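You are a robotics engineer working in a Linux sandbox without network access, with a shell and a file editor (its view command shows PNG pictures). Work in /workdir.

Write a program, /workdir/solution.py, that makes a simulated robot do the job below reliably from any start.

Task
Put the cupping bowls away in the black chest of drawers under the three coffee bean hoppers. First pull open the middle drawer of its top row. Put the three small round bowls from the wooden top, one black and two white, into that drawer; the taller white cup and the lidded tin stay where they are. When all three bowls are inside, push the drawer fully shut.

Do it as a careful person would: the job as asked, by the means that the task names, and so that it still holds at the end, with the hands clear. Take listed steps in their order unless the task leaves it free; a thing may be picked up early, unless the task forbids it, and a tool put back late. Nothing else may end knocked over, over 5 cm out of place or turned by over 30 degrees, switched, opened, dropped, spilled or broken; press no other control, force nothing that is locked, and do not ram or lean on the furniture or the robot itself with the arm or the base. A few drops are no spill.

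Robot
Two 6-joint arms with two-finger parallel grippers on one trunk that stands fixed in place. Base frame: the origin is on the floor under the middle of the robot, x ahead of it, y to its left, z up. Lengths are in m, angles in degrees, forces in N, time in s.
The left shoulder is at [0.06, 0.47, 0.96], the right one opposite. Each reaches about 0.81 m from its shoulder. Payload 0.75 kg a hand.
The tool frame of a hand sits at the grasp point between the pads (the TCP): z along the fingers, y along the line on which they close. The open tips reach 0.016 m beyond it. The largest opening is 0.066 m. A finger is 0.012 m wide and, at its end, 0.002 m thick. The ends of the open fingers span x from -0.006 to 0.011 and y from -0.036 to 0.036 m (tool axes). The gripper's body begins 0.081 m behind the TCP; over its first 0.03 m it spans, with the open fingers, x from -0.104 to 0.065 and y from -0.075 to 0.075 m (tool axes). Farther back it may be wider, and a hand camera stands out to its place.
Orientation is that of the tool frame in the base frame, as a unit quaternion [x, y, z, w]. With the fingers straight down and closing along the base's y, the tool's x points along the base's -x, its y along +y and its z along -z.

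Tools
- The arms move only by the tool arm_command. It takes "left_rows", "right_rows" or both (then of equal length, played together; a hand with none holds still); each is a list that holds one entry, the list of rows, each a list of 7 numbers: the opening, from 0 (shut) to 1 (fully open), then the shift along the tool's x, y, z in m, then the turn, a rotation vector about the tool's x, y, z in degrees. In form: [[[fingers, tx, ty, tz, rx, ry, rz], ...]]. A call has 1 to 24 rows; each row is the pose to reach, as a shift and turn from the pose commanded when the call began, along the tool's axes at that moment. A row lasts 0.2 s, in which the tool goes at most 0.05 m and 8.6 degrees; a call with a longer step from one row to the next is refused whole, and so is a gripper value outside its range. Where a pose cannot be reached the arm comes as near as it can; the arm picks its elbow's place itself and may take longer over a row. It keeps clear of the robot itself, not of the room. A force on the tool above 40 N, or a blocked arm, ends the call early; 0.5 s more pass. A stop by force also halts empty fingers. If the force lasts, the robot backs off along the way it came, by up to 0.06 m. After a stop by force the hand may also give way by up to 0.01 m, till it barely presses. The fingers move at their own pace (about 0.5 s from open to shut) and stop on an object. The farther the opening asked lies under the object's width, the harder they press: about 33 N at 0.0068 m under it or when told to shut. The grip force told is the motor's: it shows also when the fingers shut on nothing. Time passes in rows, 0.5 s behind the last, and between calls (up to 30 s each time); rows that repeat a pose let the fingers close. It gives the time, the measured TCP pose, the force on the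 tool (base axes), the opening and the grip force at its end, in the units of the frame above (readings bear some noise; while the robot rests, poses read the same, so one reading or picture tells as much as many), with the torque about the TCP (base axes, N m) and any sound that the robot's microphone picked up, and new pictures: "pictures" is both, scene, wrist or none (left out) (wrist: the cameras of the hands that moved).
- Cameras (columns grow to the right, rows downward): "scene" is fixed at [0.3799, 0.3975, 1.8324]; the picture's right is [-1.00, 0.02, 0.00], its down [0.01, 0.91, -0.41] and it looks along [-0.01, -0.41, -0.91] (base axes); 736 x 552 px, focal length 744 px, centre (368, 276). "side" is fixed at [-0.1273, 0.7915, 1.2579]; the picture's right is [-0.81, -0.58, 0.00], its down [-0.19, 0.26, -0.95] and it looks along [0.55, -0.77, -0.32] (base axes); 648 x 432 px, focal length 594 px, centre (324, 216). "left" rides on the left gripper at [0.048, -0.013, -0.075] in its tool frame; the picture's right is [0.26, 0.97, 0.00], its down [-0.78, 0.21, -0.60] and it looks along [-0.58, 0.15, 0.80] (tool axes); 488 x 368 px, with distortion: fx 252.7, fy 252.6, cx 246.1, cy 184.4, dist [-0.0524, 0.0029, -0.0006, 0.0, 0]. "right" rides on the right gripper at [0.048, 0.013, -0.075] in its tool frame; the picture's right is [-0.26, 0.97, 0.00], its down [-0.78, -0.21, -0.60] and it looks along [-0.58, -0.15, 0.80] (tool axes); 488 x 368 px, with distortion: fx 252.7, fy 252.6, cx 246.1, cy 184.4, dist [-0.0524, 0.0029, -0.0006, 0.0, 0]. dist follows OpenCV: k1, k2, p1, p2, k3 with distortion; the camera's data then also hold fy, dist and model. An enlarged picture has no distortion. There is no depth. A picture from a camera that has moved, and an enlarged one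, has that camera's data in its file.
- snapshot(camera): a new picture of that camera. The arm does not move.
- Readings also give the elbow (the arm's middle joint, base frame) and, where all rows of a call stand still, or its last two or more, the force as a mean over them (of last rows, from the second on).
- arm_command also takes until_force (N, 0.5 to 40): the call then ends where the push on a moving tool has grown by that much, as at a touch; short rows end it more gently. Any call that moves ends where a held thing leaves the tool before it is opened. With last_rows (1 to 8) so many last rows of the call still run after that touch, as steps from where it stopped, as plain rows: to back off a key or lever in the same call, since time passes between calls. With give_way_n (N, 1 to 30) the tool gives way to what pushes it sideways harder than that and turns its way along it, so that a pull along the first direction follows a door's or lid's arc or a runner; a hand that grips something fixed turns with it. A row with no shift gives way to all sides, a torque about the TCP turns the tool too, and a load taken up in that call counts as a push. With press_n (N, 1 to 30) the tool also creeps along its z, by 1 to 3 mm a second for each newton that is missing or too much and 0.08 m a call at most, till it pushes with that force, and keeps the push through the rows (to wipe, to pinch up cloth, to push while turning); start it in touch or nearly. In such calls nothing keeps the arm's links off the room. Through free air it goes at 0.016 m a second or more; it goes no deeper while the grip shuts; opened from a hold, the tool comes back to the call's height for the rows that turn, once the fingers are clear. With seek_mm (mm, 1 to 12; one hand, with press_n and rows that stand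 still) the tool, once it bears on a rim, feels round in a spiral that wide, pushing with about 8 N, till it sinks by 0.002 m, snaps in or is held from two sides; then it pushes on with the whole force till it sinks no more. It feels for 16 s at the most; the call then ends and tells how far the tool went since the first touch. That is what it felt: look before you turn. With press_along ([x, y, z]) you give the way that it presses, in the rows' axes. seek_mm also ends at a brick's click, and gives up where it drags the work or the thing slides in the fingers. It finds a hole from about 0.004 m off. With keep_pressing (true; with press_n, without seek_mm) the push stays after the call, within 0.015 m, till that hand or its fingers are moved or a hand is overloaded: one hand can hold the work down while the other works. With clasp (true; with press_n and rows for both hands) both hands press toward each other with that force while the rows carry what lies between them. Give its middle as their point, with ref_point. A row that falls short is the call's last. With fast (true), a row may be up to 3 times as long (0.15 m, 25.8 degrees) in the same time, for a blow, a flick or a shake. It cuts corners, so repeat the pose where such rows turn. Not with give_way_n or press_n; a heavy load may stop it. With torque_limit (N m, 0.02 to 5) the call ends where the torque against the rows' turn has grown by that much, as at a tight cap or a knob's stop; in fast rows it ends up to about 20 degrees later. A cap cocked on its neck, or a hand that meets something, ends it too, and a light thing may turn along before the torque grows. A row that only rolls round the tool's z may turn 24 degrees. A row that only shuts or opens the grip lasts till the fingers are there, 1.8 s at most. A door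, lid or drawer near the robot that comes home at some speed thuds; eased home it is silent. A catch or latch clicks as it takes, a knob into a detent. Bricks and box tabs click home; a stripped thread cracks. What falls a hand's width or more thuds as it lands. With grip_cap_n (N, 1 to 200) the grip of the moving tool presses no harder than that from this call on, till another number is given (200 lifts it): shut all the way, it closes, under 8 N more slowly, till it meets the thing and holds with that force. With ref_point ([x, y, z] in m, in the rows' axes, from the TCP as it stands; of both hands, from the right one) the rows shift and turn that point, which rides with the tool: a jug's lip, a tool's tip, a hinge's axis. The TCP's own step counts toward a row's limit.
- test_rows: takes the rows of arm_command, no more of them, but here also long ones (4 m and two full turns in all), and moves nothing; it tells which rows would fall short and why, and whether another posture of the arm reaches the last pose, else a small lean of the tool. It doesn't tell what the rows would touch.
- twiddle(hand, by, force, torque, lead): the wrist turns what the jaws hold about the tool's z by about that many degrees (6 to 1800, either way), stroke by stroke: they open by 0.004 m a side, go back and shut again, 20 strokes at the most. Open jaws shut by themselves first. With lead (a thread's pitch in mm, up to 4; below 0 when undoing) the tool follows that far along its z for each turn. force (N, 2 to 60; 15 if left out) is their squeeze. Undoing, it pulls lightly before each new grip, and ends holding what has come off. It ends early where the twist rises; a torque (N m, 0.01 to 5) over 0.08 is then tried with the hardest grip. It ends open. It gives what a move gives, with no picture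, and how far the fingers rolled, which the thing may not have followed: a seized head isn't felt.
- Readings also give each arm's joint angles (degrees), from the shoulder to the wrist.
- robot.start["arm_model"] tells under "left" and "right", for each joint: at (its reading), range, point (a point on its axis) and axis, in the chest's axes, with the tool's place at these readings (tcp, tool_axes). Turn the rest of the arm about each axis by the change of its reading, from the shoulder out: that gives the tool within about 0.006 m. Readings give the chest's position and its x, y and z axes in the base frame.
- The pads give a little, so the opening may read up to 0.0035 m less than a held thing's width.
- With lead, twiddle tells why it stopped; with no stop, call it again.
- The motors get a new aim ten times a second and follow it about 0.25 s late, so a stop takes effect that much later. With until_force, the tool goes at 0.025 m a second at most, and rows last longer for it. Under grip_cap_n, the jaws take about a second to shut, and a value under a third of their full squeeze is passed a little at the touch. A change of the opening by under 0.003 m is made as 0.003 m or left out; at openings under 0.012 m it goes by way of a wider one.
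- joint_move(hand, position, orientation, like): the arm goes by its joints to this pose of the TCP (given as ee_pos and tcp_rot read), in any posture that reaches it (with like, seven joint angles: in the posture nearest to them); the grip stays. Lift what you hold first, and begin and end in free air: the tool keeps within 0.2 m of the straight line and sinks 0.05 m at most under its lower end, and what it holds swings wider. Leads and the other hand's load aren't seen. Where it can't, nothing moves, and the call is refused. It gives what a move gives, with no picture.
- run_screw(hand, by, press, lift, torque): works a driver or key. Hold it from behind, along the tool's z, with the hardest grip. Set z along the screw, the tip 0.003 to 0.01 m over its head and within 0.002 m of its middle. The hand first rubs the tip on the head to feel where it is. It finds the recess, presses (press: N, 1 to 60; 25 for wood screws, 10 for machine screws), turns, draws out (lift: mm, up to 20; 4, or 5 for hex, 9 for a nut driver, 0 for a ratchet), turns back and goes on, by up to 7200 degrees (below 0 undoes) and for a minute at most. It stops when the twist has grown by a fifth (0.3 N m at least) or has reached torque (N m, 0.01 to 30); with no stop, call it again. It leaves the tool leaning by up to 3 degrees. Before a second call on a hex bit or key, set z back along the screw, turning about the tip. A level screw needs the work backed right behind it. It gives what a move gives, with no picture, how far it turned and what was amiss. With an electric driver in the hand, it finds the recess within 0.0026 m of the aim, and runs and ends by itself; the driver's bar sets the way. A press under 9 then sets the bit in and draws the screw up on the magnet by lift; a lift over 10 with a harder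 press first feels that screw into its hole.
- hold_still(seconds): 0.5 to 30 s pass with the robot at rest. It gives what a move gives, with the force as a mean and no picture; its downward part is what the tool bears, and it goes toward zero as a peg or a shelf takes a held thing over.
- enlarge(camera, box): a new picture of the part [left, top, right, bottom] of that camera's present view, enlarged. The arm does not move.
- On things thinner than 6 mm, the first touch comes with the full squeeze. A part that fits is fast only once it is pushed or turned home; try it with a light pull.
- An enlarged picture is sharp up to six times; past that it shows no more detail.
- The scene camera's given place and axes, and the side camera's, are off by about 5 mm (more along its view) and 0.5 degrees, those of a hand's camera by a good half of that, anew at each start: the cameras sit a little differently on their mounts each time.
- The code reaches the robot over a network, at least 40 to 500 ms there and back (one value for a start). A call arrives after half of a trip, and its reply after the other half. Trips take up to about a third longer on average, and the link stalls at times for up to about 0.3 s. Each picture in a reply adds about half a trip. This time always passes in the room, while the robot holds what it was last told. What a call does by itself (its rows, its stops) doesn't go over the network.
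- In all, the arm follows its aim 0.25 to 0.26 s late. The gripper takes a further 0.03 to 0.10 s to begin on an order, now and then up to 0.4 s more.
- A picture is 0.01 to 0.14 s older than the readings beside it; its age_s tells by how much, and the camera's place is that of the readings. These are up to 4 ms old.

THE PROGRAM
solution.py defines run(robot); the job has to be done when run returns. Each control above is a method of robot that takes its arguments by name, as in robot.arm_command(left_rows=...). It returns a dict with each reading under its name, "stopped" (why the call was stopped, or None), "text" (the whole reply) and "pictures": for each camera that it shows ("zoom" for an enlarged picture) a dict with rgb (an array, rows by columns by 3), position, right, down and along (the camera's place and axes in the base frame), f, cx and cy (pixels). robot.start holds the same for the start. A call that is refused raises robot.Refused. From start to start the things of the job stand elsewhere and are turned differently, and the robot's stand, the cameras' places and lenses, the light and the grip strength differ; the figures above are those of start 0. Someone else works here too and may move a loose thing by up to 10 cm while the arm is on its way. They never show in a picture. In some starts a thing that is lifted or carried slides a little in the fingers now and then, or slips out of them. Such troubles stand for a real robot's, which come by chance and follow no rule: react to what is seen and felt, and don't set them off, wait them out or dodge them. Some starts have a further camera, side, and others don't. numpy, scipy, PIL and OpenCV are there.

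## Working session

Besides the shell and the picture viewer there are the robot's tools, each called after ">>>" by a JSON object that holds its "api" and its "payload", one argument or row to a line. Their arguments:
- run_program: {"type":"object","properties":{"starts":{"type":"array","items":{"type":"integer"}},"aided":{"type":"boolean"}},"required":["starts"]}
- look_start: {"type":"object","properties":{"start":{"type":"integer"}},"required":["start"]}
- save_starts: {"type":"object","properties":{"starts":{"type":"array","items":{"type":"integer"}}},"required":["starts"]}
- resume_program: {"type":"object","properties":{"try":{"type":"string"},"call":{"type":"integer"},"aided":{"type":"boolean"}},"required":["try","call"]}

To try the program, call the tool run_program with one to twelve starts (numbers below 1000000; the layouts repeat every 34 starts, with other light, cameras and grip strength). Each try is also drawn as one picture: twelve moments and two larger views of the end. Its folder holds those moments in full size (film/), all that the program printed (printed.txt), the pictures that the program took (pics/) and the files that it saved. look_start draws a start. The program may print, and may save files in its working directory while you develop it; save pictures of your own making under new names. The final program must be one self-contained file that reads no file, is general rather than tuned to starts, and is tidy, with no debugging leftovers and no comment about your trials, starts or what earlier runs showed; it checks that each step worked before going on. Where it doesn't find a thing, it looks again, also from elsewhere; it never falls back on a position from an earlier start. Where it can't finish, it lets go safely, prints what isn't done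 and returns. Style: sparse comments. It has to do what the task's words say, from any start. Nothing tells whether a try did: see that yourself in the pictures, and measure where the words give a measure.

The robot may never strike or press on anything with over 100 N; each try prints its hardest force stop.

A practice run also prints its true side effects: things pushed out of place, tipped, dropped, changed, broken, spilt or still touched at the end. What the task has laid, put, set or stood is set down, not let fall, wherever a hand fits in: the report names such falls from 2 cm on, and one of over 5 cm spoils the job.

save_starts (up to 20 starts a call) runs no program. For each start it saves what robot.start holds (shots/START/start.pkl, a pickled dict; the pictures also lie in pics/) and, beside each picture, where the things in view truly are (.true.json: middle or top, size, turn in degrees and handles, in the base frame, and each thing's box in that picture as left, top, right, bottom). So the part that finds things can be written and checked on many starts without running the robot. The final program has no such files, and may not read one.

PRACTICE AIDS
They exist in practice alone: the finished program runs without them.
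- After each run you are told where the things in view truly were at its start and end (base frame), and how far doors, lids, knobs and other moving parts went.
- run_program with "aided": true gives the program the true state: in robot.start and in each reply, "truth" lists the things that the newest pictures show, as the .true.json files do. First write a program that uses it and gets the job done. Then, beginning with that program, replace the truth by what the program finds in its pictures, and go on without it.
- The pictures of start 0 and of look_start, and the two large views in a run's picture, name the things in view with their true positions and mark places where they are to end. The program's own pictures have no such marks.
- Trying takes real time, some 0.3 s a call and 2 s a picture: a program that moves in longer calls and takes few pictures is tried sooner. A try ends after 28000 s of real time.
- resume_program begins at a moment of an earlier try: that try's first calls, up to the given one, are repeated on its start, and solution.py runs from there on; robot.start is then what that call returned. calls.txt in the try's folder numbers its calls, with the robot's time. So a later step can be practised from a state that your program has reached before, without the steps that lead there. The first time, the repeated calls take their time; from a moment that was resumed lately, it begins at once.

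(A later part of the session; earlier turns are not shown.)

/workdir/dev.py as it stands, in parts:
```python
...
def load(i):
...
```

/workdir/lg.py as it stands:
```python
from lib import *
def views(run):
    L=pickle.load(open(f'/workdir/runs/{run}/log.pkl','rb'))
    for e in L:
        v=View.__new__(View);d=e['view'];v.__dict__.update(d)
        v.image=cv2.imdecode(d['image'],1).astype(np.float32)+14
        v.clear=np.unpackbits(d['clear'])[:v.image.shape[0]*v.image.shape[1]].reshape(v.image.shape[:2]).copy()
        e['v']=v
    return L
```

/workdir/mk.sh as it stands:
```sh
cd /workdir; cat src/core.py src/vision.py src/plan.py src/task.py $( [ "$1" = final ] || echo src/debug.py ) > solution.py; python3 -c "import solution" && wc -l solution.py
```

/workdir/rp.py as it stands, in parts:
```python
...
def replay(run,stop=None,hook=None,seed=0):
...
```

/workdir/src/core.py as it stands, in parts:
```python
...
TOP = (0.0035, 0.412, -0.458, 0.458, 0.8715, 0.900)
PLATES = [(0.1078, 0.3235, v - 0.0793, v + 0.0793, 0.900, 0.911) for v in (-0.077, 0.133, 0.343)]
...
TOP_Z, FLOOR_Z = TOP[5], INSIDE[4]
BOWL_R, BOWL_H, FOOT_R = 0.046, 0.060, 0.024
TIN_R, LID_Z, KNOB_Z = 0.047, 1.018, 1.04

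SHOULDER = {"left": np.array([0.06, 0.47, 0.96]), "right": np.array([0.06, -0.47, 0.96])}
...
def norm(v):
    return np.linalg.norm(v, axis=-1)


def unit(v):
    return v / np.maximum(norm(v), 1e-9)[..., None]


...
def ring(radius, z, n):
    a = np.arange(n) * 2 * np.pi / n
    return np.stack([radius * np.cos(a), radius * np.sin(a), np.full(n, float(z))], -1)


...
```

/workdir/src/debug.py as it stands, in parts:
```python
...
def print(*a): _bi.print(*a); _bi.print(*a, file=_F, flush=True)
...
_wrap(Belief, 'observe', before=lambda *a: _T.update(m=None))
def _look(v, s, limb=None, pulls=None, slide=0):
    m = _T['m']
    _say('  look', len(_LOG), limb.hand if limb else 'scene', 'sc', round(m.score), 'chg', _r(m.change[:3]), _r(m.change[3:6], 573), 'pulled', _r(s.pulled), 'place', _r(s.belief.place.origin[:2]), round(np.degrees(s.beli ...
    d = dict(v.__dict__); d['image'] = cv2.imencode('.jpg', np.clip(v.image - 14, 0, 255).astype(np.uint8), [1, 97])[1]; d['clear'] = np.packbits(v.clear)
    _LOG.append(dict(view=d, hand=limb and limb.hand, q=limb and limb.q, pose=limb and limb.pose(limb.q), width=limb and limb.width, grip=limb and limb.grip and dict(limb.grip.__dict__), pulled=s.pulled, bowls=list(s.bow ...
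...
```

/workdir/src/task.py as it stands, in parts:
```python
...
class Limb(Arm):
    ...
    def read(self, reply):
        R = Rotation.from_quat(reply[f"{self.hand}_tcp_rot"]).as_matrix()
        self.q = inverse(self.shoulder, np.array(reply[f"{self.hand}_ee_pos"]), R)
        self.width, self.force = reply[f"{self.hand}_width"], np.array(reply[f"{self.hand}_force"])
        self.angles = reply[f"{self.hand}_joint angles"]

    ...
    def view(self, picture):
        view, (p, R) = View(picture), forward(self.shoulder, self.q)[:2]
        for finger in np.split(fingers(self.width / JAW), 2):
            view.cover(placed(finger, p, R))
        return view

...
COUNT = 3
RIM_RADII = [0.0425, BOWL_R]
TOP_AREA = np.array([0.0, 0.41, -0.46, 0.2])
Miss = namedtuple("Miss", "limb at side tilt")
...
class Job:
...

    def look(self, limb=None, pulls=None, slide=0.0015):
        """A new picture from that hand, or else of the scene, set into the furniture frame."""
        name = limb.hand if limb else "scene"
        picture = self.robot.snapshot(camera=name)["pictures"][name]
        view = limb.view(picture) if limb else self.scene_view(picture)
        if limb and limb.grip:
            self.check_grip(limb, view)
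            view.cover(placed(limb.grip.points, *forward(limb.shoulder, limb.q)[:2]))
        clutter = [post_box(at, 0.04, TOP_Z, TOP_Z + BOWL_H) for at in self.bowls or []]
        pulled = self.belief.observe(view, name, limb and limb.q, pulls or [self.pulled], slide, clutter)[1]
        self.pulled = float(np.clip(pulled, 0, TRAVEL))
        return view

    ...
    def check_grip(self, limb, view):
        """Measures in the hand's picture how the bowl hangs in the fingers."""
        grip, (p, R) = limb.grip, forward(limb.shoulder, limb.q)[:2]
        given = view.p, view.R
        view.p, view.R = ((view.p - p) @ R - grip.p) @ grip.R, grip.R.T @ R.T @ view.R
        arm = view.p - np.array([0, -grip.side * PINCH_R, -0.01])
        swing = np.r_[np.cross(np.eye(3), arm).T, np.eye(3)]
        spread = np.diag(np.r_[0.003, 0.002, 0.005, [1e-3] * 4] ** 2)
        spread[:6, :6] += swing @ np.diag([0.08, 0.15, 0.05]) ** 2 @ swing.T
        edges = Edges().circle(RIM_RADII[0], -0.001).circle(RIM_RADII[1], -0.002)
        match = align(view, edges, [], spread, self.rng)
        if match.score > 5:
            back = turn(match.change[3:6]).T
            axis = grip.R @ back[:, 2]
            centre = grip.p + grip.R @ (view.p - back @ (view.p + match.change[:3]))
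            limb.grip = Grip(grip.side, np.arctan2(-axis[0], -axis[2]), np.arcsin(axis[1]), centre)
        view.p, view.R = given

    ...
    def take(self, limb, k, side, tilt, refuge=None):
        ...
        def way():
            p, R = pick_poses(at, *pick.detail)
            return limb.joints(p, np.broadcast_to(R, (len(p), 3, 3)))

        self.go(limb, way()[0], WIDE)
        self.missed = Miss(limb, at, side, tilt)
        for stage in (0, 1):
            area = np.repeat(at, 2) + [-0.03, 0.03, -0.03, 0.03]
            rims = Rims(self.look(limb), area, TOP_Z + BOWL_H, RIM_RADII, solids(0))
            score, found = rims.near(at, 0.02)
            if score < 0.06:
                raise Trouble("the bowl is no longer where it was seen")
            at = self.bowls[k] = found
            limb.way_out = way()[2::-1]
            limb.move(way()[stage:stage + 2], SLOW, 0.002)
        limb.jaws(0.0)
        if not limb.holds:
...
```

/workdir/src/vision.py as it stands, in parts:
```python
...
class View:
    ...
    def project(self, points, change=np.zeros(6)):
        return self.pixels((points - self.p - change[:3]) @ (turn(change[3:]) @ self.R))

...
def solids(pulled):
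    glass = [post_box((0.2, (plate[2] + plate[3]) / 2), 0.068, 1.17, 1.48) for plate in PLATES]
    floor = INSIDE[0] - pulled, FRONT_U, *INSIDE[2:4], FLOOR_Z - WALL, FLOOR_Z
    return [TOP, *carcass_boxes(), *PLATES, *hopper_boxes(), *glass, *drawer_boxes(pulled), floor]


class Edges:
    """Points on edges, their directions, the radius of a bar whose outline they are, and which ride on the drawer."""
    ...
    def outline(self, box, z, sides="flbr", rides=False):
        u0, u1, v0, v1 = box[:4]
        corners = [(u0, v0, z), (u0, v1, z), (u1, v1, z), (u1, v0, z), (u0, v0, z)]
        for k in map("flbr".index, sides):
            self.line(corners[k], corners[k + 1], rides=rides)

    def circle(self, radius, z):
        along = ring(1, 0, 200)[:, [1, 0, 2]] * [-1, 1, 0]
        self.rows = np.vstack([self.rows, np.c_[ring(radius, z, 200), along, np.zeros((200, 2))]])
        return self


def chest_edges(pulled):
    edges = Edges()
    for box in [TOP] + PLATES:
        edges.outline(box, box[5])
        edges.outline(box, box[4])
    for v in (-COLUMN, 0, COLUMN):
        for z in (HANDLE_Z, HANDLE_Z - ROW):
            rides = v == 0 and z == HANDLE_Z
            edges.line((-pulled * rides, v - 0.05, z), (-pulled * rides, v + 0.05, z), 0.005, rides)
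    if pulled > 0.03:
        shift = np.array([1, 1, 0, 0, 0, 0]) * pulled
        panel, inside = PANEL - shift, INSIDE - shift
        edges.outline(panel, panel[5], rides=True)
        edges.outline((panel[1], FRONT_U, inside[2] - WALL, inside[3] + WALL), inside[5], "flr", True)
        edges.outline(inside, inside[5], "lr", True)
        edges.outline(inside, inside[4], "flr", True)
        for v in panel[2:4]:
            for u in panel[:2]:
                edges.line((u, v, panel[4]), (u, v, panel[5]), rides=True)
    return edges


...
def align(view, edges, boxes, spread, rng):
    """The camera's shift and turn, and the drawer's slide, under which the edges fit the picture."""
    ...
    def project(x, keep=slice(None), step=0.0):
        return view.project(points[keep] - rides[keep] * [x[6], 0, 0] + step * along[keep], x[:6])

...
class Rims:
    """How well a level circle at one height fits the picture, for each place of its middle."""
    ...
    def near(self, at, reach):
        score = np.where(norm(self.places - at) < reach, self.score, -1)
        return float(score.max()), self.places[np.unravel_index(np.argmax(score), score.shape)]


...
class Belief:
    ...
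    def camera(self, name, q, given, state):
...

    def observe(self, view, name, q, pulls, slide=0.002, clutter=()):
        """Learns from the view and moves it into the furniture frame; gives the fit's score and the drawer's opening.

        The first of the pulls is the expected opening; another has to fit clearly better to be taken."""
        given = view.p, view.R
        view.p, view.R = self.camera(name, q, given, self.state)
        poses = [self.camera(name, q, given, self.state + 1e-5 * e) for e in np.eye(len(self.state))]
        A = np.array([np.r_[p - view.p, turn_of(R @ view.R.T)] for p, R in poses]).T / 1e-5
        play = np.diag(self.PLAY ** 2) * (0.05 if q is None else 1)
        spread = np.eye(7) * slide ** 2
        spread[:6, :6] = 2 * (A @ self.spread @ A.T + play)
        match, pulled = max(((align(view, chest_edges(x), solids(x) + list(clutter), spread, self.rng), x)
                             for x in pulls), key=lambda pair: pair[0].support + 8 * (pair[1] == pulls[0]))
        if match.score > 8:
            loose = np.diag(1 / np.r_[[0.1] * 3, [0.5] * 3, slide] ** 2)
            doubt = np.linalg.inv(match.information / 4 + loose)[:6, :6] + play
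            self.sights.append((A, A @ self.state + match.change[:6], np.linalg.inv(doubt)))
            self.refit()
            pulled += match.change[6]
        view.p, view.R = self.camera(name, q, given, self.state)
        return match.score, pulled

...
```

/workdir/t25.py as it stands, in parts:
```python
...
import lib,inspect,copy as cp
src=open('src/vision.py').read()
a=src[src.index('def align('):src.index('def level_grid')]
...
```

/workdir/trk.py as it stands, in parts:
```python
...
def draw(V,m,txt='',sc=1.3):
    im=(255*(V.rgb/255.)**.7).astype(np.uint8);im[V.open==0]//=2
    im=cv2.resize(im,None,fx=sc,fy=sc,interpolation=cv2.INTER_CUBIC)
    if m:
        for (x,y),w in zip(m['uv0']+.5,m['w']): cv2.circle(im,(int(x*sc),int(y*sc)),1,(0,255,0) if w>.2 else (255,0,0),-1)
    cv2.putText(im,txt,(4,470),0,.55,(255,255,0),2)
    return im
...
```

View /workdir/view/f3019d.png

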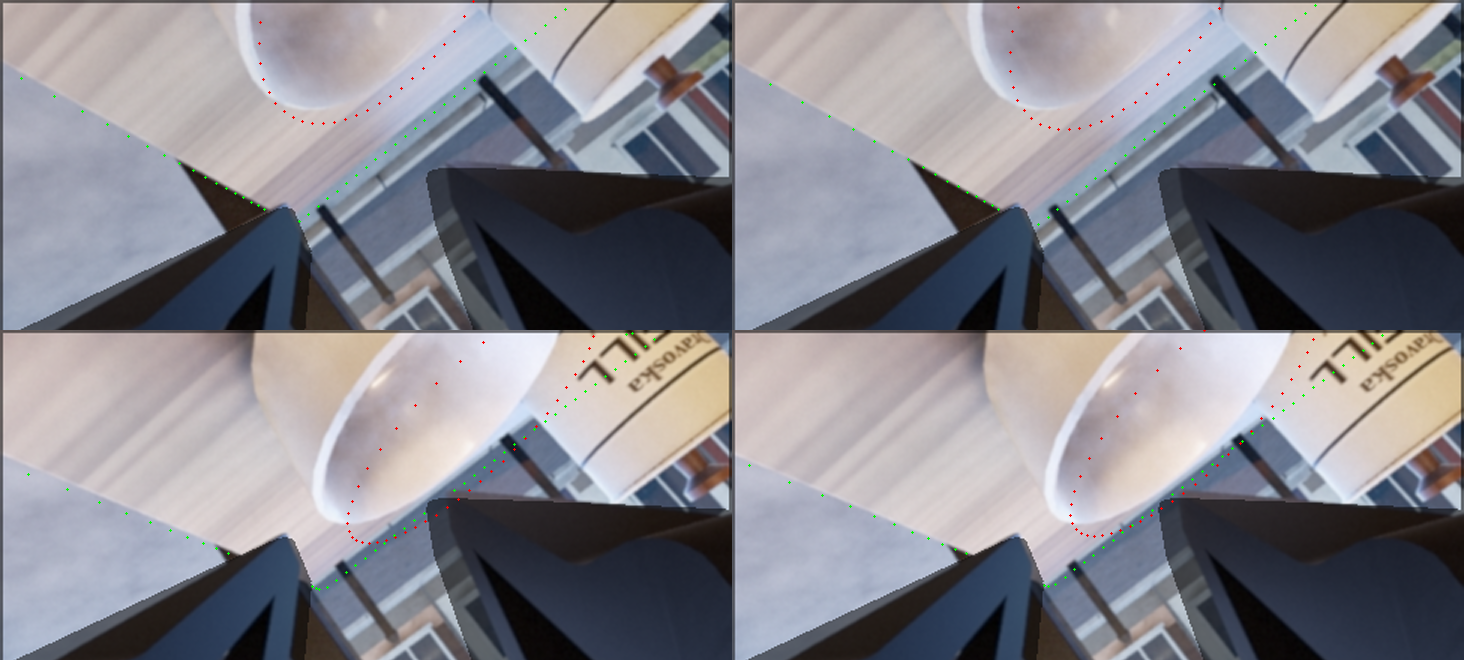

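```bash
cd /workdir && cat > t28.py <<'E'
from rp import *
import lib,copy as cp
ce=lib.chest_edges;G=dict(at=None,eye=None,graze=0)
def chest(p):
    e=ce(p)
    if G['graze']:
        P=e.rows[:,:3];flat=unit(G['eye']-P)[:,2]<G['graze']
        e.rows=e.rows[~(flat&(P[:,0]>TOP[1]-1e-4))]
    if G['at'] is not None:
        for r in RIM_RADII:
            c=Edges().circle(r,.9595).rows[::2];c[:,:2]+=G['at'];e.rows=np.vstack([e.rows,c])
    return e
lib.chest_edges=chest
def fit(v,at,dz=0,reach=.03):
    r=Rims(v,np.repeat(at,2)+[-.04,.04,-.04,.04],TOP_Z+BOWL_H+dz,RIM_RADII,solids(0));s,p=r.near(at,reach);return round(s,2),*((p-at)*1e3).round().astype(int).tolist()
res={}
for run in sys.argv[2:]:
    for mode in (0,3,4):
        st=dict(at=None,prev=-5)
        def hook(k,e,v,B,cl):
            G['eye']=B.camera(e['hand'] or 'scene',e['q'],(v.p,v.R),B.state)[0];G['graze']=0.45*(mode>0);G['at']=None
            if e['step']=='take' and not e['grip']:
                if k!=st['prev']+1: st['at']=min(e['bowls'],key=lambda b:norm(b-e['pose'][0][:2]))
                st['prev']=k;at=st['at']
                if mode==4: G['at']=at
                B.observe(v,e['hand'],e['q'],[e['pulled']],0.0015,cl)
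                r=res.setdefault((run,k),dict(hand=e['hand'],h=v.p[2]-.96))
                r[mode]=fit(v,at);r[f'z{mode}']=[fit(v,at,dz*1e-3) for dz in (-12,-8,-4,0,4,8,12)]
                return True
        replay(run,None,hook)
    pickle.dump(res,open(sys.argv[1],'wb'))
E
(timeout 570 python3 t28.py r1.pkl 028_start3019 029_start3019 029_start4041 025_start2067 025_start2046 025_start2043 > o1.txt 2>&1 &  timeout 570 python3 t28.py r2.pkl 029_start4039 025_start2069 025_start2073 025_start2064 025_start2047 025_start2048 > o2.txt 2>&1; wait); cat o1.txt o2.txt
cat > t29.py <<'E'
import pickle,numpy as np,sys
res={}
for f in sys.argv[1:]: res.update(pickle.load(open(f,'rb')))
for (run,k),r in res.items():
    if 4 not in r: continue
    def bz(m):
        z=r[f'z{m}'];i=int(np.argmax([x[0]-.004*abs(j-3) for j,x in enumerate(z)]));return (i*4-12,*z[i])
    if r['h']<.085 or min(r[m][0] for m in (0,3,4))<.15: print(run[4:].replace('start',''),k,r['hand'][0],round(r['h']*1e3),'|',r[0],r[3],r[4],'| z',bz(0),bz(3))
for m in (0,3,4):
    A=np.array([r[m] for r in res.values() if 4 in r]);print(m,len(A),'score',A[:,0].mean().round(3),'moved',np.percentile(np.hypot(A[:,1],A[:,2]),[50,75,90]).round(1))
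E
python3 t29.py r1.pkl r2.pkl
```

```text
3019 10 l 78 | (0.47, 0, 3) (0.47, 0, 1) (0.47, -1, 1) | z (0, 0.47, 0, 3) (0, 0.47, 0, 1)
3019 11 l 50 | (0.4, 0, 1) (0.4, 0, 1) (0.4, 0, 1) | z (0, 0.4, 0, 1) (0, 0.4, 0, 1)
3019 20 l 72 | (0.15, -1, 0) (0.15, -1, 1) (0.15, -2, 0) | z (4, 0.16, -7, -1) (4, 0.16, -7, -1)
3019 30 r 60 | (0.01, -29, -6) (0.07, -14, -3) (0.07, -14, 1) | z (-12, 0.06, -17, -8) (-4, 0.08, -7, -1)
3019 35 r 68 | (0.02, -29, -6) (0.07, -14, -1) (0.07, -16, 2) | z (-8, 0.07, -24, -6) (-4, 0.08, -7, -4)
3019 40 r 68 | (0.01, -29, -5) (0.07, -14, -4) (0.07, -16, 2) | z (-8, 0.07, -24, -8) (-4, 0.08, -7, -4)
3019 45 r 70 | (0.01, -29, -5) (0.07, -12, -3) (0.07, -16, 2) | z (-12, 0.08, -16, -8) (-8, 0.08, 0, -4)
3019 10 l 83 | (0.35, 1, -2) (0.35, 1, -1) (0.35, 1, 0) | z (0, 0.35, 1, -2) (0, 0.35, 1, -1)
3019 11 l 56 | (0.33, 1, -2) (0.33, 1, -1) (0.32, 0, 0) | z (0, 0.33, 1, -2) (0, 0.33, 1, -1)
3019 20 l 74 | (0.13, -1, -1) (0.13, -1, 0) (0.14, -1, 0) | z (4, 0.16, -6, -1) (4, 0.16, -6, -1)
3019 33 r 75 | (0.08, -22, -3) (0.08, -11, -1) (0.08, -12, 0) | z (0, 0.08, -22, -3) (0, 0.08, -11, -1)
3019 34 r 44 | (0.13, -20, -1) (0.15, -16, -1) (0.14, -17, -1) | z (-4, 0.18, -11, -4) (-4, 0.18, -5, -1)
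3019 40 l 64 | (0.22, -5, -1) (0.22, -5, -1) (0.22, -4, 0) | z (0, 0.22, -5, -1) (0, 0.22, -5, -1)
4041 9 l 63 | (0.3, 1, -3) (0.3, 1, -3) (0.3, 0, 0) | z (0, 0.3, 1, -3) (0, 0.3, 1, -3)
4041 17 l 76 | (0.25, -2, -4) (0.25, -1, -4) (0.25, -1, -3) | z (0, 0.25, -2, -4) (0, 0.25, -1, -4)
4041 18 l 45 | (0.29, -2, -1) (0.29, -1, -3) (0.3, -1, -1) | z (0, 0.29, -2, -1) (0, 0.29, -1, -3)
4041 31 r 67 | (0.17, -6, -1) (0.1, 6, 0) (0.15, 3, 0) | z (0, 0.17, -6, -1) (4, 0.16, -1, 0)
4041 32 r 40 | (0.21, -4, -1) (0.1, 6, -3) (0.18, 1, -1) | z (0, 0.21, -4, -1) (4, 0.2, -2, -1)
4041 44 r 71 | (0.19, -2, -1) (0.18, 0, 0) (0.19, 0, -1) | z (0, 0.19, -2, -1) (0, 0.18, 0, 0)
4041 45 r 40 | (0.19, -4, -1) (0.17, -1, 1) (0.19, -1, 0) | z (0, 0.19, -4, -1) (0, 0.17, -1, 1)
2067 10 l 82 | (0.35, 3, -1) (0.35, 1, -1) (0.34, 1, 0) | z (0, 0.35, 3, -1) (0, 0.35, 1, -1)
2067 11 l 56 | (0.32, 0, -1) (0.31, 0, -1) (0.31, -1, 0) | z (0, 0.32, 0, -1) (0, 0.31, 0, -1)
2067 20 l 68 | (0.24, -1, -8) (0.24, -1, -8) (0.25, -1, -4) | z (4, 0.27, -4, -1) (4, 0.27, -5, -1)
2067 30 r 69 | (0.11, -10, -3) (0.1, 0, 0) (0.1, -1, 1) | z (0, 0.11, -10, -3) (4, 0.11, -6, 0)
2067 31 r 45 | (0.18, -6, -4) (0.08, 13, 5) (0.19, -2, -3) | z (0, 0.18, -6, -4) (4, 0.16, -4, -1)
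2067 37 l 85 | (0.16, 0, -1) (0.16, 0, -1) (0.16, 0, 0) | z (0, 0.16, 0, -1) (0, 0.16, 0, -1)
2046 10 l 75 | (0.3, -1, 0) (0.3, -1, 0) (0.3, -1, 0) | z (-4, 0.31, 5, -1) (-4, 0.31, 5, -1)
2046 11 l 48 | (0.3, -2, 0) (0.3, -2, 0) (0.3, -1, 0) | z (0, 0.3, -2, 0) (0, 0.3, -2, 0)
2046 21 r 82 | (0.22, -5, 0) (0.22, 0, 0) (0.22, 1, 0) | z (0, 0.22, -5, 0) (0, 0.22, 0, 0)
2046 22 r 57 | (0.17, -2, 1) (0.17, -1, 1) (0.18, 0, 0) | z (0, 0.17, -2, 1) (0, 0.17, -1, 1)
2046 28 l 71 | (0.26, -2, -1) (0.26, -2, -1) (0.26, -1, -1) | z (0, 0.26, -2, -1) (0, 0.26, -2, -1)
2046 38 r 74 | (0.16, 1, 0) (0.16, 1, 0) (0.16, 1, 0) | z (0, 0.16, 1, 0) (0, 0.16, 1, 0)
2046 39 r 44 | (0.19, 1, 0) (0.19, 0, 0) (0.2, 0, -1) | z (0, 0.19, 1, 0) (0, 0.19, 0, 0)
2043 10 l 76 | (0.34, 1, 0) (0.34, 1, -1) (0.34, 1, -1) | z (0, 0.34, 1, 0) (0, 0.34, 1, -1)
2043 11 l 48 | (0.29, 3, -1) (0.3, 3, -1) (0.29, 3, -1) | z (0, 0.29, 3, -1) (0, 0.3, 3, -1)
2043 21 r 73 | (0.2, 1, 2) (0.21, 1, 2) (0.21, 1, 1) | z (0, 0.2, 1, 2) (0, 0.21, 1, 2)
2043 22 r 43 | (0.17, 4, 2) (0.17, 4, 4) (0.2, 1, 0) | z (4, 0.18, -10, 1) (4, 0.18, -9, 1)
2043 27 l 84 | (0.26, -1, -4) (0.27, -1, -3) (0.27, -1, -1) | z (4, 0.27, -5, 2) (0, 0.27, -1, -3)
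2043 28 l 54 | (0.25, -1, -4) (0.26, -1, -3) (0.27, 0, -1) | z (4, 0.27, -6, 4) (4, 0.27, -6, 4)
4039 10 l 76 | (0.27, 1, 1) (0.27, 1, 1) (0.27, 1, 1) | z (0, 0.27, 1, 1) (0, 0.27, 1, 1)
4039 11 l 42 | (0.27, 1, 0) (0.27, 1, 0) (0.27, 1, 0) | z (0, 0.27, 1, 0) (0, 0.27, 1, 0)
4039 20 l 68 | (0.2, 0, -4) (0.2, 0, -4) (0.22, 0, -3) | z (4, 0.22, -4, 1) (4, 0.22, -4, 1)
4039 33 r 72 | (0.05, -19, 0) (0.05, -15, 1) (0.05, -15, 1) | z (-8, 0.07, -5, -1) (-4, 0.07, -7, -1)
4039 48 l 87 | (0.0, -4, 16) (0.01, -4, 16) (0.01, -4, 16) | z (4, 0.03, -7, 17) (4, 0.03, -7, 17)
4039 53 r 68 | (0.14, -14, -6) (0.18, -2, -3) (0.19, -1, -1) | z (-4, 0.18, -5, -4) (0, 0.18, -2, -3)
4039 54 r 45 | (0.09, -15, -5) (0.18, -5, -3) (0.18, -4, -1) | z (-4, 0.19, -4, -4) (0, 0.18, -5, -3)
2069 8 l 78 | (0.31, 0, -3) (0.3, -1, -1) (0.3, -1, -1) | z (0, 0.31, 0, -3) (0, 0.3, -1, -1)
2069 9 l 47 | (0.27, 0, -3) (0.26, 0, -1) (0.26, 0, 0) | z (0, 0.27, 0, -3) (0, 0.26, 0, -1)
2069 17 l 84 | (0.14, 4, 1) (0.14, 3, 2) (0.14, 4, 2) | z (0, 0.14, 4, 1) (0, 0.14, 3, 2)
2069 18 l 56 | (0.16, 5, 1) (0.16, 5, 1) (0.16, 4, 1) | z (0, 0.16, 5, 1) (0, 0.16, 5, 1)
2069 28 r 65 | (0.14, -16, 2) (0.11, -22, 1) (0.17, -4, 2) | z (-4, 0.17, -6, 4) (-8, 0.17, -5, 5)
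2069 29 r 49 | (0.16, -9, 1) (0.06, -7, -13) (0.16, -5, 0) | z (0, 0.16, -9, 1) (-8, 0.16, -5, 4)
2069 34 l 61 | (0.15, 0, 0) (0.16, 0, 0) (0.15, 0, 0) | z (0, 0.15, 0, 0) (0, 0.16, 0, 0)
2069 35 l 36 | (0.24, 0, -1) (0.24, 1, -1) (0.25, -1, 0) | z (0, 0.24, 0, -1) (0, 0.24, 1, -1)
2073 10 l 81 | (0.33, 1, 1) (0.33, 1, 1) (0.33, 1, 0) | z (0, 0.33, 1, 1) (0, 0.33, 1, 1)
2073 11 l 54 | (0.29, 1, 1) (0.29, 0, 1) (0.3, 0, 1) | z (0, 0.29, 1, 1) (0, 0.29, 0, 1)
2073 20 l 57 | (0.12, 0, 1) (0.12, 0, 1) (0.12, 0, 1) | z (0, 0.12, 0, 1) (0, 0.12, 0, 1)
2073 26 l 80 | (0.18, -1, 0) (0.18, -2, 0) (0.18, -1, 0) | z (0, 0.18, -1, 0) (0, 0.18, -2, 0)
2073 36 r 60 | (0.11, -4, -3) (0.11, -5, -3) (0.11, 1, 0) | z (0, 0.11, -4, -3) (0, 0.11, -5, -3)
2073 37 r 44 | (0.15, -5, -3) (0.15, -7, -3) (0.16, 0, -1) | z (0, 0.15, -5, -3) (0, 0.15, -7, -3)
2073 42 l 89 | (0.1, -5, -1) (0.1, -5, -1) (0.1, -5, -1) | z (0, 0.1, -5, -1) (0, 0.1, -5, -1)
2073 43 l 52 | (0.17, -5, 0) (0.18, -5, 0) (0.18, -5, 0) | z (0, 0.17, -5, 0) (0, 0.18, -5, 0)
2064 10 l 73 | (0.33, 3, -1) (0.33, 3, -1) (0.33, 3, 0) | z (0, 0.33, 3, -1) (0, 0.33, 3, -1)
2064 11 l 44 | (0.31, 3, -1) (0.31, 3, -1) (0.32, 3, 0) | z (0, 0.31, 3, -1) (0, 0.31, 3, -1)
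2064 21 r 83 | (0.22, 2, 4) (0.22, 2, 4) (0.23, 0, 1) | z (0, 0.22, 2, 4) (0, 0.22, 2, 4)
2064 22 r 53 | (0.2, 1, 4) (0.2, 1, 4) (0.22, 0, 0) | z (0, 0.2, 1, 4) (0, 0.2, 1, 4)
2064 28 l 64 | (0.21, -2, -1) (0.21, -2, -1) (0.22, -1, 0) | z (0, 0.21, -2, -1) (0, 0.21, -2, -1)
2064 38 r 139 | (-0.01, 5, 27) (0.0, 6, 27) (-0.0, 5, 29) | z (0, -0.01, 5, 27) (0, 0.0, 6, 27)
2047 10 l 71 | (0.38, 1, 0) (0.37, 0, -1) (0.38, 1, -1) | z (0, 0.38, 1, 0) (0, 0.37, 0, -1)
2047 11 l 45 | (0.33, 1, 0) (0.33, 1, 0) (0.33, 1, 0) | z (0, 0.33, 1, 0) (0, 0.33, 1, 0)
2047 28 l 83 | (0.22, -1, 1) (0.22, -1, 0) (0.22, -1, 0) | z (0, 0.22, -1, 1) (0, 0.22, -1, 0)
2047 38 r 72 | (0.11, 23, -3) (0.1, 21, 1) (0.22, 3, 0) | z (8, 0.21, 5, 1) (12, 0.21, -2, 4)
2047 39 r 47 | (0.05, 23, -5) (0.05, 24, -1) (0.23, 1, -1) | z (8, 0.21, 8, 0) (12, 0.21, -4, 5)
2047 45 l 80 | (0.27, -2, -2) (0.28, -2, -2) (0.29, -2, 0) | z (4, 0.29, -5, 3) (4, 0.29, -5, 3)
2048 11 l 58 | (0.34, -1, -1) (0.34, -1, 0) (0.34, 0, 0) | z (0, 0.34, -1, -1) (0, 0.34, -1, 0)
2048 21 r 83 | (0.24, -1, 0) (0.24, -3, 0) (0.24, 1, 0) | z (4, 0.25, -9, -1) (4, 0.25, -9, -1)
2048 22 r 55 | (0.16, -1, 1) (0.16, -3, 1) (0.17, 0, 0) | z (0, 0.16, -1, 1) (0, 0.16, -3, 1)
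2048 28 l 82 | (0.18, -1, 0) (0.18, -1, 1) (0.19, 0, 0) | z (4, 0.21, -6, 0) (4, 0.21, -6, 1)
2048 45 l 81 | (0.31, -2, 1) (0.3, -1, 1) (0.3, -1, 1) | z (4, 0.34, -6, 6) (4, 0.35, -5, 5)
0 120 score 0.219 moved [ 2.9  5.  15.8]
3 120 score 0.218 moved [ 2.2  4.2 12.5]
4 120 score 0.227 moved [1.4 3.  5. ]
```

```bash
cd /workdir && python3 - <<'E'
def edit(p,pairs):
    s=open(p).read()
    for a,b in pairs:
        assert s.count(a)==1,(a,s.count(a));s=s.replace(a,b)
    open(p,'w').write(s)
edit('src/vision.py',[
('''    def circle(self, radius, z):
        along = ring(1, 0, 200)[:, [1, 0, 2]] * [-1, 1, 0]
        self.rows = np.vstack([self.rows, np.c_[ring(radius, z, 200), along, np.zeros((200, 2))]])
        return self
''','''    def rim(self, centre):
        along = ring(1, 0, 200)[:, [1, 0, 2]] * [-1, 1, 0]
        for radius, z in zip(RIM_RADII, (-0.001, -0.002)):
            self.rows = np.vstack([self.rows, np.c_[ring(radius, z, 200) + centre, along, np.zeros((200, 2))]])
        return self
'''),
('''def chest_edges(pulled):
    edges = Edges()
    for box in [TOP] + PLATES:
        edges.outline(box, box[5])
        edges.outline(box, box[4])
''','''def chest_edges(pulled, eye, bowl=None):
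    edges = Edges()
    for box in [TOP] + PLATES:
        edges.outline(box, box[5])
        edges.outline(box, box[4])
    # At a flat angle the top's far edge fades into what lies behind it.
    edges.rows = edges.rows[(edges.rows[:, 0] < TOP[1] - 1e-4) | (unit(eye - edges.rows[:, :3])[:, 2] > 0.45)]
    if bowl is not None:
        edges.rim([*bowl, TOP_Z + BOWL_H + 0.001])
'''),
("pulls, slide=0.002, clutter=()):","pulls, slide=0.002, clutter=(), bowl=None):"),
('''        match, pulled = max(((align(view, chest_edges(x), solids(x) + list(clutter), spread, self.rng), x)
                             for x in pulls), key=lambda pair: pair[0].support + 8 * (pair[1] == pulls[0]))
''','''        matches = [align(view, chest_edges(x, view.p, bowl), [*solids(x), *clutter], spread, self.rng) for x in pulls]
        match, pulled = max(zip(matches, pulls), key=lambda pair: pair[0].support + 8 * (pair[1] == pulls[0]))
'''),
])
edit('src/core.py',[('BOWL_R, BOWL_H, FOOT_R = 0.046, 0.060, 0.024\n','BOWL_R, BOWL_H, FOOT_R = 0.046, 0.060, 0.024\nRIM_RADII = [0.0425, BOWL_R]\n')])
edit('src/task.py',[('RIM_RADII = [0.0425, BOWL_R]\n',''),
('''        edges = Edges().circle(RIM_RADII[0], -0.001).circle(RIM_RADII[1], -0.002)
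        match = align(view, edges, [], spread, self.rng)
''','''        match = align(view, Edges().rim(np.zeros(3)), [], spread, self.rng)
'''),
('''    def look(self, limb=None, pulls=None, slide=0.0015):
        """A new picture from that hand, or else of the scene, set into the furniture frame."""
''','''    def look(self, limb=None, pulls=None, slide=0.0015, bowl=None):
        """A new picture from that hand, or else of the scene, set into the furniture frame; a bowl may help as a mark."""
'''),
("pulls or [self.pulled], slide, clutter)[1]","pulls or [self.pulled], slide, clutter, bowl)[1]"),
("Rims(self.look(limb), area,","Rims(self.look(limb, bowl=at), area,"),
])
edit('src/debug.py',[("def _look(v, s, limb=None, pulls=None, slide=0):","def _look(v, s, limb=None, pulls=None, slide=0, bowl=None):")])
E
sed -i 's/set into the furniture frame; a bowl may help as a mark\./set into the furniture frame by what it shows./' src/task.py; awk 'length>120' src/core.py src/vision.py src/task.py
python3 - <<'E'
import glob,re
bad=[];good=[]
for f in sorted(glob.glob('/workdir/runs/0[12]*/log.txt')):
    if f.split('/')[3][:3]<'017': continue
    L=open(f).read().split('\n')
    for a,b in zip(L,L[1:]):
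        m=re.search(r'  near (\S+)',a)
        if m: (bad if 'no longer' in b else good).append((float(m[1]),f.split('/')[3][:3]+f.split('/')[3][9:]))
print(sorted(bad));print(sorted(good)[:25],len(good))
E
```

```text
[(-0.09, '019133'), (-0.07, '02329'), (-0.06, '019158'), (-0.06, '0221089'), (-0.04, '018114'), (-0.04, '019129'), (-0.03, '018120'), (-0.03, '0252064'), (-0.03, '0283019'), (-0.02, '018115'), (-0.02, '0283019'), (-0.02, '0283019'), (-0.02, '0283019'), (-0.01, '020139'), (0.0, '0294039'), (0.01, '0252044'), (0.02, '02613'), (0.04, '0294012'), (0.05, '0294039'), (0.06, '020148')]
[(0.06, '0252047'), (0.07, '0293019'), (0.07, '0294012'), (0.09, '0294012'), (0.09, '0294039'), (0.1, '0252047'), (0.1, '0252073'), (0.11, '0252067'), (0.11, '0252073'), (0.11, '0294012'), (0.12, '0252073'), (0.13, '018124'), (0.13, '0293019'), (0.13, '0293019'), (0.13, '0294012'), (0.14, '019134'), (0.14, '019134'), (0.14, '020139'), (0.14, '020140'), (0.14, '0252069'), (0.14, '0252069'), (0.14, '0294012'), (0.14, '0294039'), (0.14, '0294045'), (0.15, '018120')] 467
```

```bash
cd /workdir && for r in 029_start4012 020_start148; do echo == $r; grep -E "TAKE|  near|Trying|tin \[|LEARN" runs/$r/log.txt | sed 's/ base.*//' | cut -c1-110; done; sed -i 's/chest_edges(e\[.pulled.\])/chest_edges(e["pulled"],v.p)/' t2*.py; cat > t30.py <<'E'
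from lg import *
import re
run=sys.argv[1];L=views(run);ims=[]
for k in map(int,sys.argv[2:]):
    e=L[k];v=e['v'];im=draw(v,chest_edges(e['pulled'],v.p),solids(e['pulled']),txt=str(k))
    for at in e['bowls']:
        for a,b in v.project(ring(BOWL_R,.96,48)+[*at,0]): cv2.circle(im,(int(a),int(b)),1,(255,0,0),-1)
    ims.append(im)
while len(ims)%3: ims.append(ims[0]*0)
cv2.imwrite('view/k.png',np.vstack([np.hstack(ims[i:i+3]) for i in range(0,len(ims),3)])[...,::-1])
E
grep -B1 "  near" runs/029_start4012/log.txt | grep -E "look|near" | cut -c1-70
```

```text
== 029_start4012
  24.1  bowls [[64, -169], [46, -302], [190, -295]] tin [290, -268]
 104.3  bowls [[64, -169], [46, -302], [190, -295]] tin [290, -268]
 104.3 TAKE left 0 -1.0 0.7916513833097993
 112.6     near 0.31 [65, -169] moved [1, 0]
 118.0     near 0.22 [65, -169] moved [0, 0]
 161.3  bowls [[46, -303], [190, -295]] tin [290, -268]
 161.3 TAKE left 0 1.0 0.5470087455566578
 181.2     near 0.04 [38, -308] moved [-9, -5]
Trying again: the bowl is no longer where it was seen
 196.8  bowls [[47, -305], [190, -296]] tin [289, -270]
 223.3 LEARN_JOINTS right
 260.5  bowls [[46, -303], [191, -297]] tin [289, -270]
 260.5 TAKE right 0 1 -0.6981317007977318
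 264.6     near 0.19 [49, -301] moved [4, 2]
 270.0     near 0.21 [48, -302] moved [-1, -1]
 312.7  bowls [[66, -197], [190, -295]] tin [289, -270]
 312.7 TAKE left 0 1.0 0.3903244210443938
 329.8     near 0.19 [66, -199] moved [0, -1]
 333.0     near 0.14 [66, -199] moved [0, 0]
 375.1  bowls [[190, -295]] tin [289, -270]
 398.5  bowls [[190, -296]] tin [289, -270]
 398.5 TAKE right 0 1 0.8377580409572782
 403.1     near 0.11 [189, -299] moved [-1, -3]
 406.4     near 0.07 [186, -300] moved [-2, -1]
 436.7  bowls [[67, -201]] tin [289, -270]
 436.7 TAKE left 0 -1.0 0.18331846162817958
 444.3     near 0.09 [64, -203] moved [-3, -1]
 449.7     near 0.13 [64, -203] moved [0, 0]
== 020_start148
  23.1  bowls [[75, -281], [59, -403], [190, -422]] tin [292, -388]
  75.2  bowls [[73, -280], [58, -402], [190, -419]] tin [292, -388]
  75.2 TAKE right 0 -1.0 0.7896319363609001
  84.9     near 0.06 [56, -269] moved [-16, 11]
Trying again: the bowl is no longer where it was seen
 101.0  bowls [[171, -250], [60, -403], [193, -419]] tin [295, -389]
 101.0 TAKE right 0 -1.0 0.78930499498935
 112.3     near 0.43 [172, -251] moved [1, -1]
 114.2     near 0.33 [173, -249] moved [1, 2]
 156.9  bowls [[57, -403], [191, -421]] tin [295, -389]
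 156.9 TAKE right 0 1.0 0.3185510795691077
 171.4     near 0.16 [55, -407] moved [-1, -4]
 176.0     near 0.16 [55, -407] moved [0, 0]
 225.0  bowls [[191, -421]] tin [295, -389]
 225.0 TAKE right 0 -1.0 0.18766211640574607
 235.5     near 0.24 [193, -419] moved [1, 1]
 239.2     near 0.23 [193, -419] moved [0, 0]
 112.6   look 10 left sc 20 chg [0, -1, 0] [0, 1, 0] pulled 217 place 
 112.6     near 0.31 [65, -169] moved [1, 0]
 118.0   look 11 left sc 14 chg [0, 0, 0] [-2, 0, 1] pulled 217 place 
 118.0     near 0.22 [65, -169] moved [0, 0]
 181.2   look 19 left sc 16 chg [0, 0, 0] [0, -3, 3] pulled 217 place 
 181.2     near 0.04 [38, -308] moved [-9, -5]
 264.6   look 29 right sc 5 chg [1, -3, -2] [1, -1, 2] pulled 217 plac
 264.6     near 0.19 [49, -301] moved [4, 2]
 270.0   look 30 right sc 29 chg [0, -3, -1] [0, 4, -1] pulled 218 pla
 270.0     near 0.21 [48, -302] moved [-1, -1]
 329.8   look 35 left sc 46 chg [-1, 1, 2] [1, -3, 1] pulled 217 place
 329.8     near 0.19 [66, -199] moved [0, -1]
 333.0   look 36 left sc 38 chg [0, 0, 0] [0, 1, 0] pulled 217 place [
 333.0     near 0.14 [66, -199] moved [0, 0]
 403.1   look 46 right sc 2 chg [0, 0, 1] [0, -4, -1] pulled 217 place
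 403.1     near 0.11 [189, -299] moved [-1, -3]
 406.4   look 47 right sc 5 chg [-1, -3, -2] [-2, 3, -6] pulled 217 pl
 406.4     near 0.07 [186, -300] moved [-2, -1]
 444.3   look 52 left sc 29 chg [0, -4, 1] [0, 0, 3] pulled 217 place 
 444.3     near 0.09 [64, -203] moved [-3, -1]
 449.7   look 53 left sc 41 chg [0, -3, 1] [-1, 0, 4] pulled 217 place
 449.7     near 0.13 [64, -203] moved [0, 0]
```

```bash
cd /workdir && python3 t30.py 029_start4012 19 46 47 52 53 36
```

```text
(no output)
```

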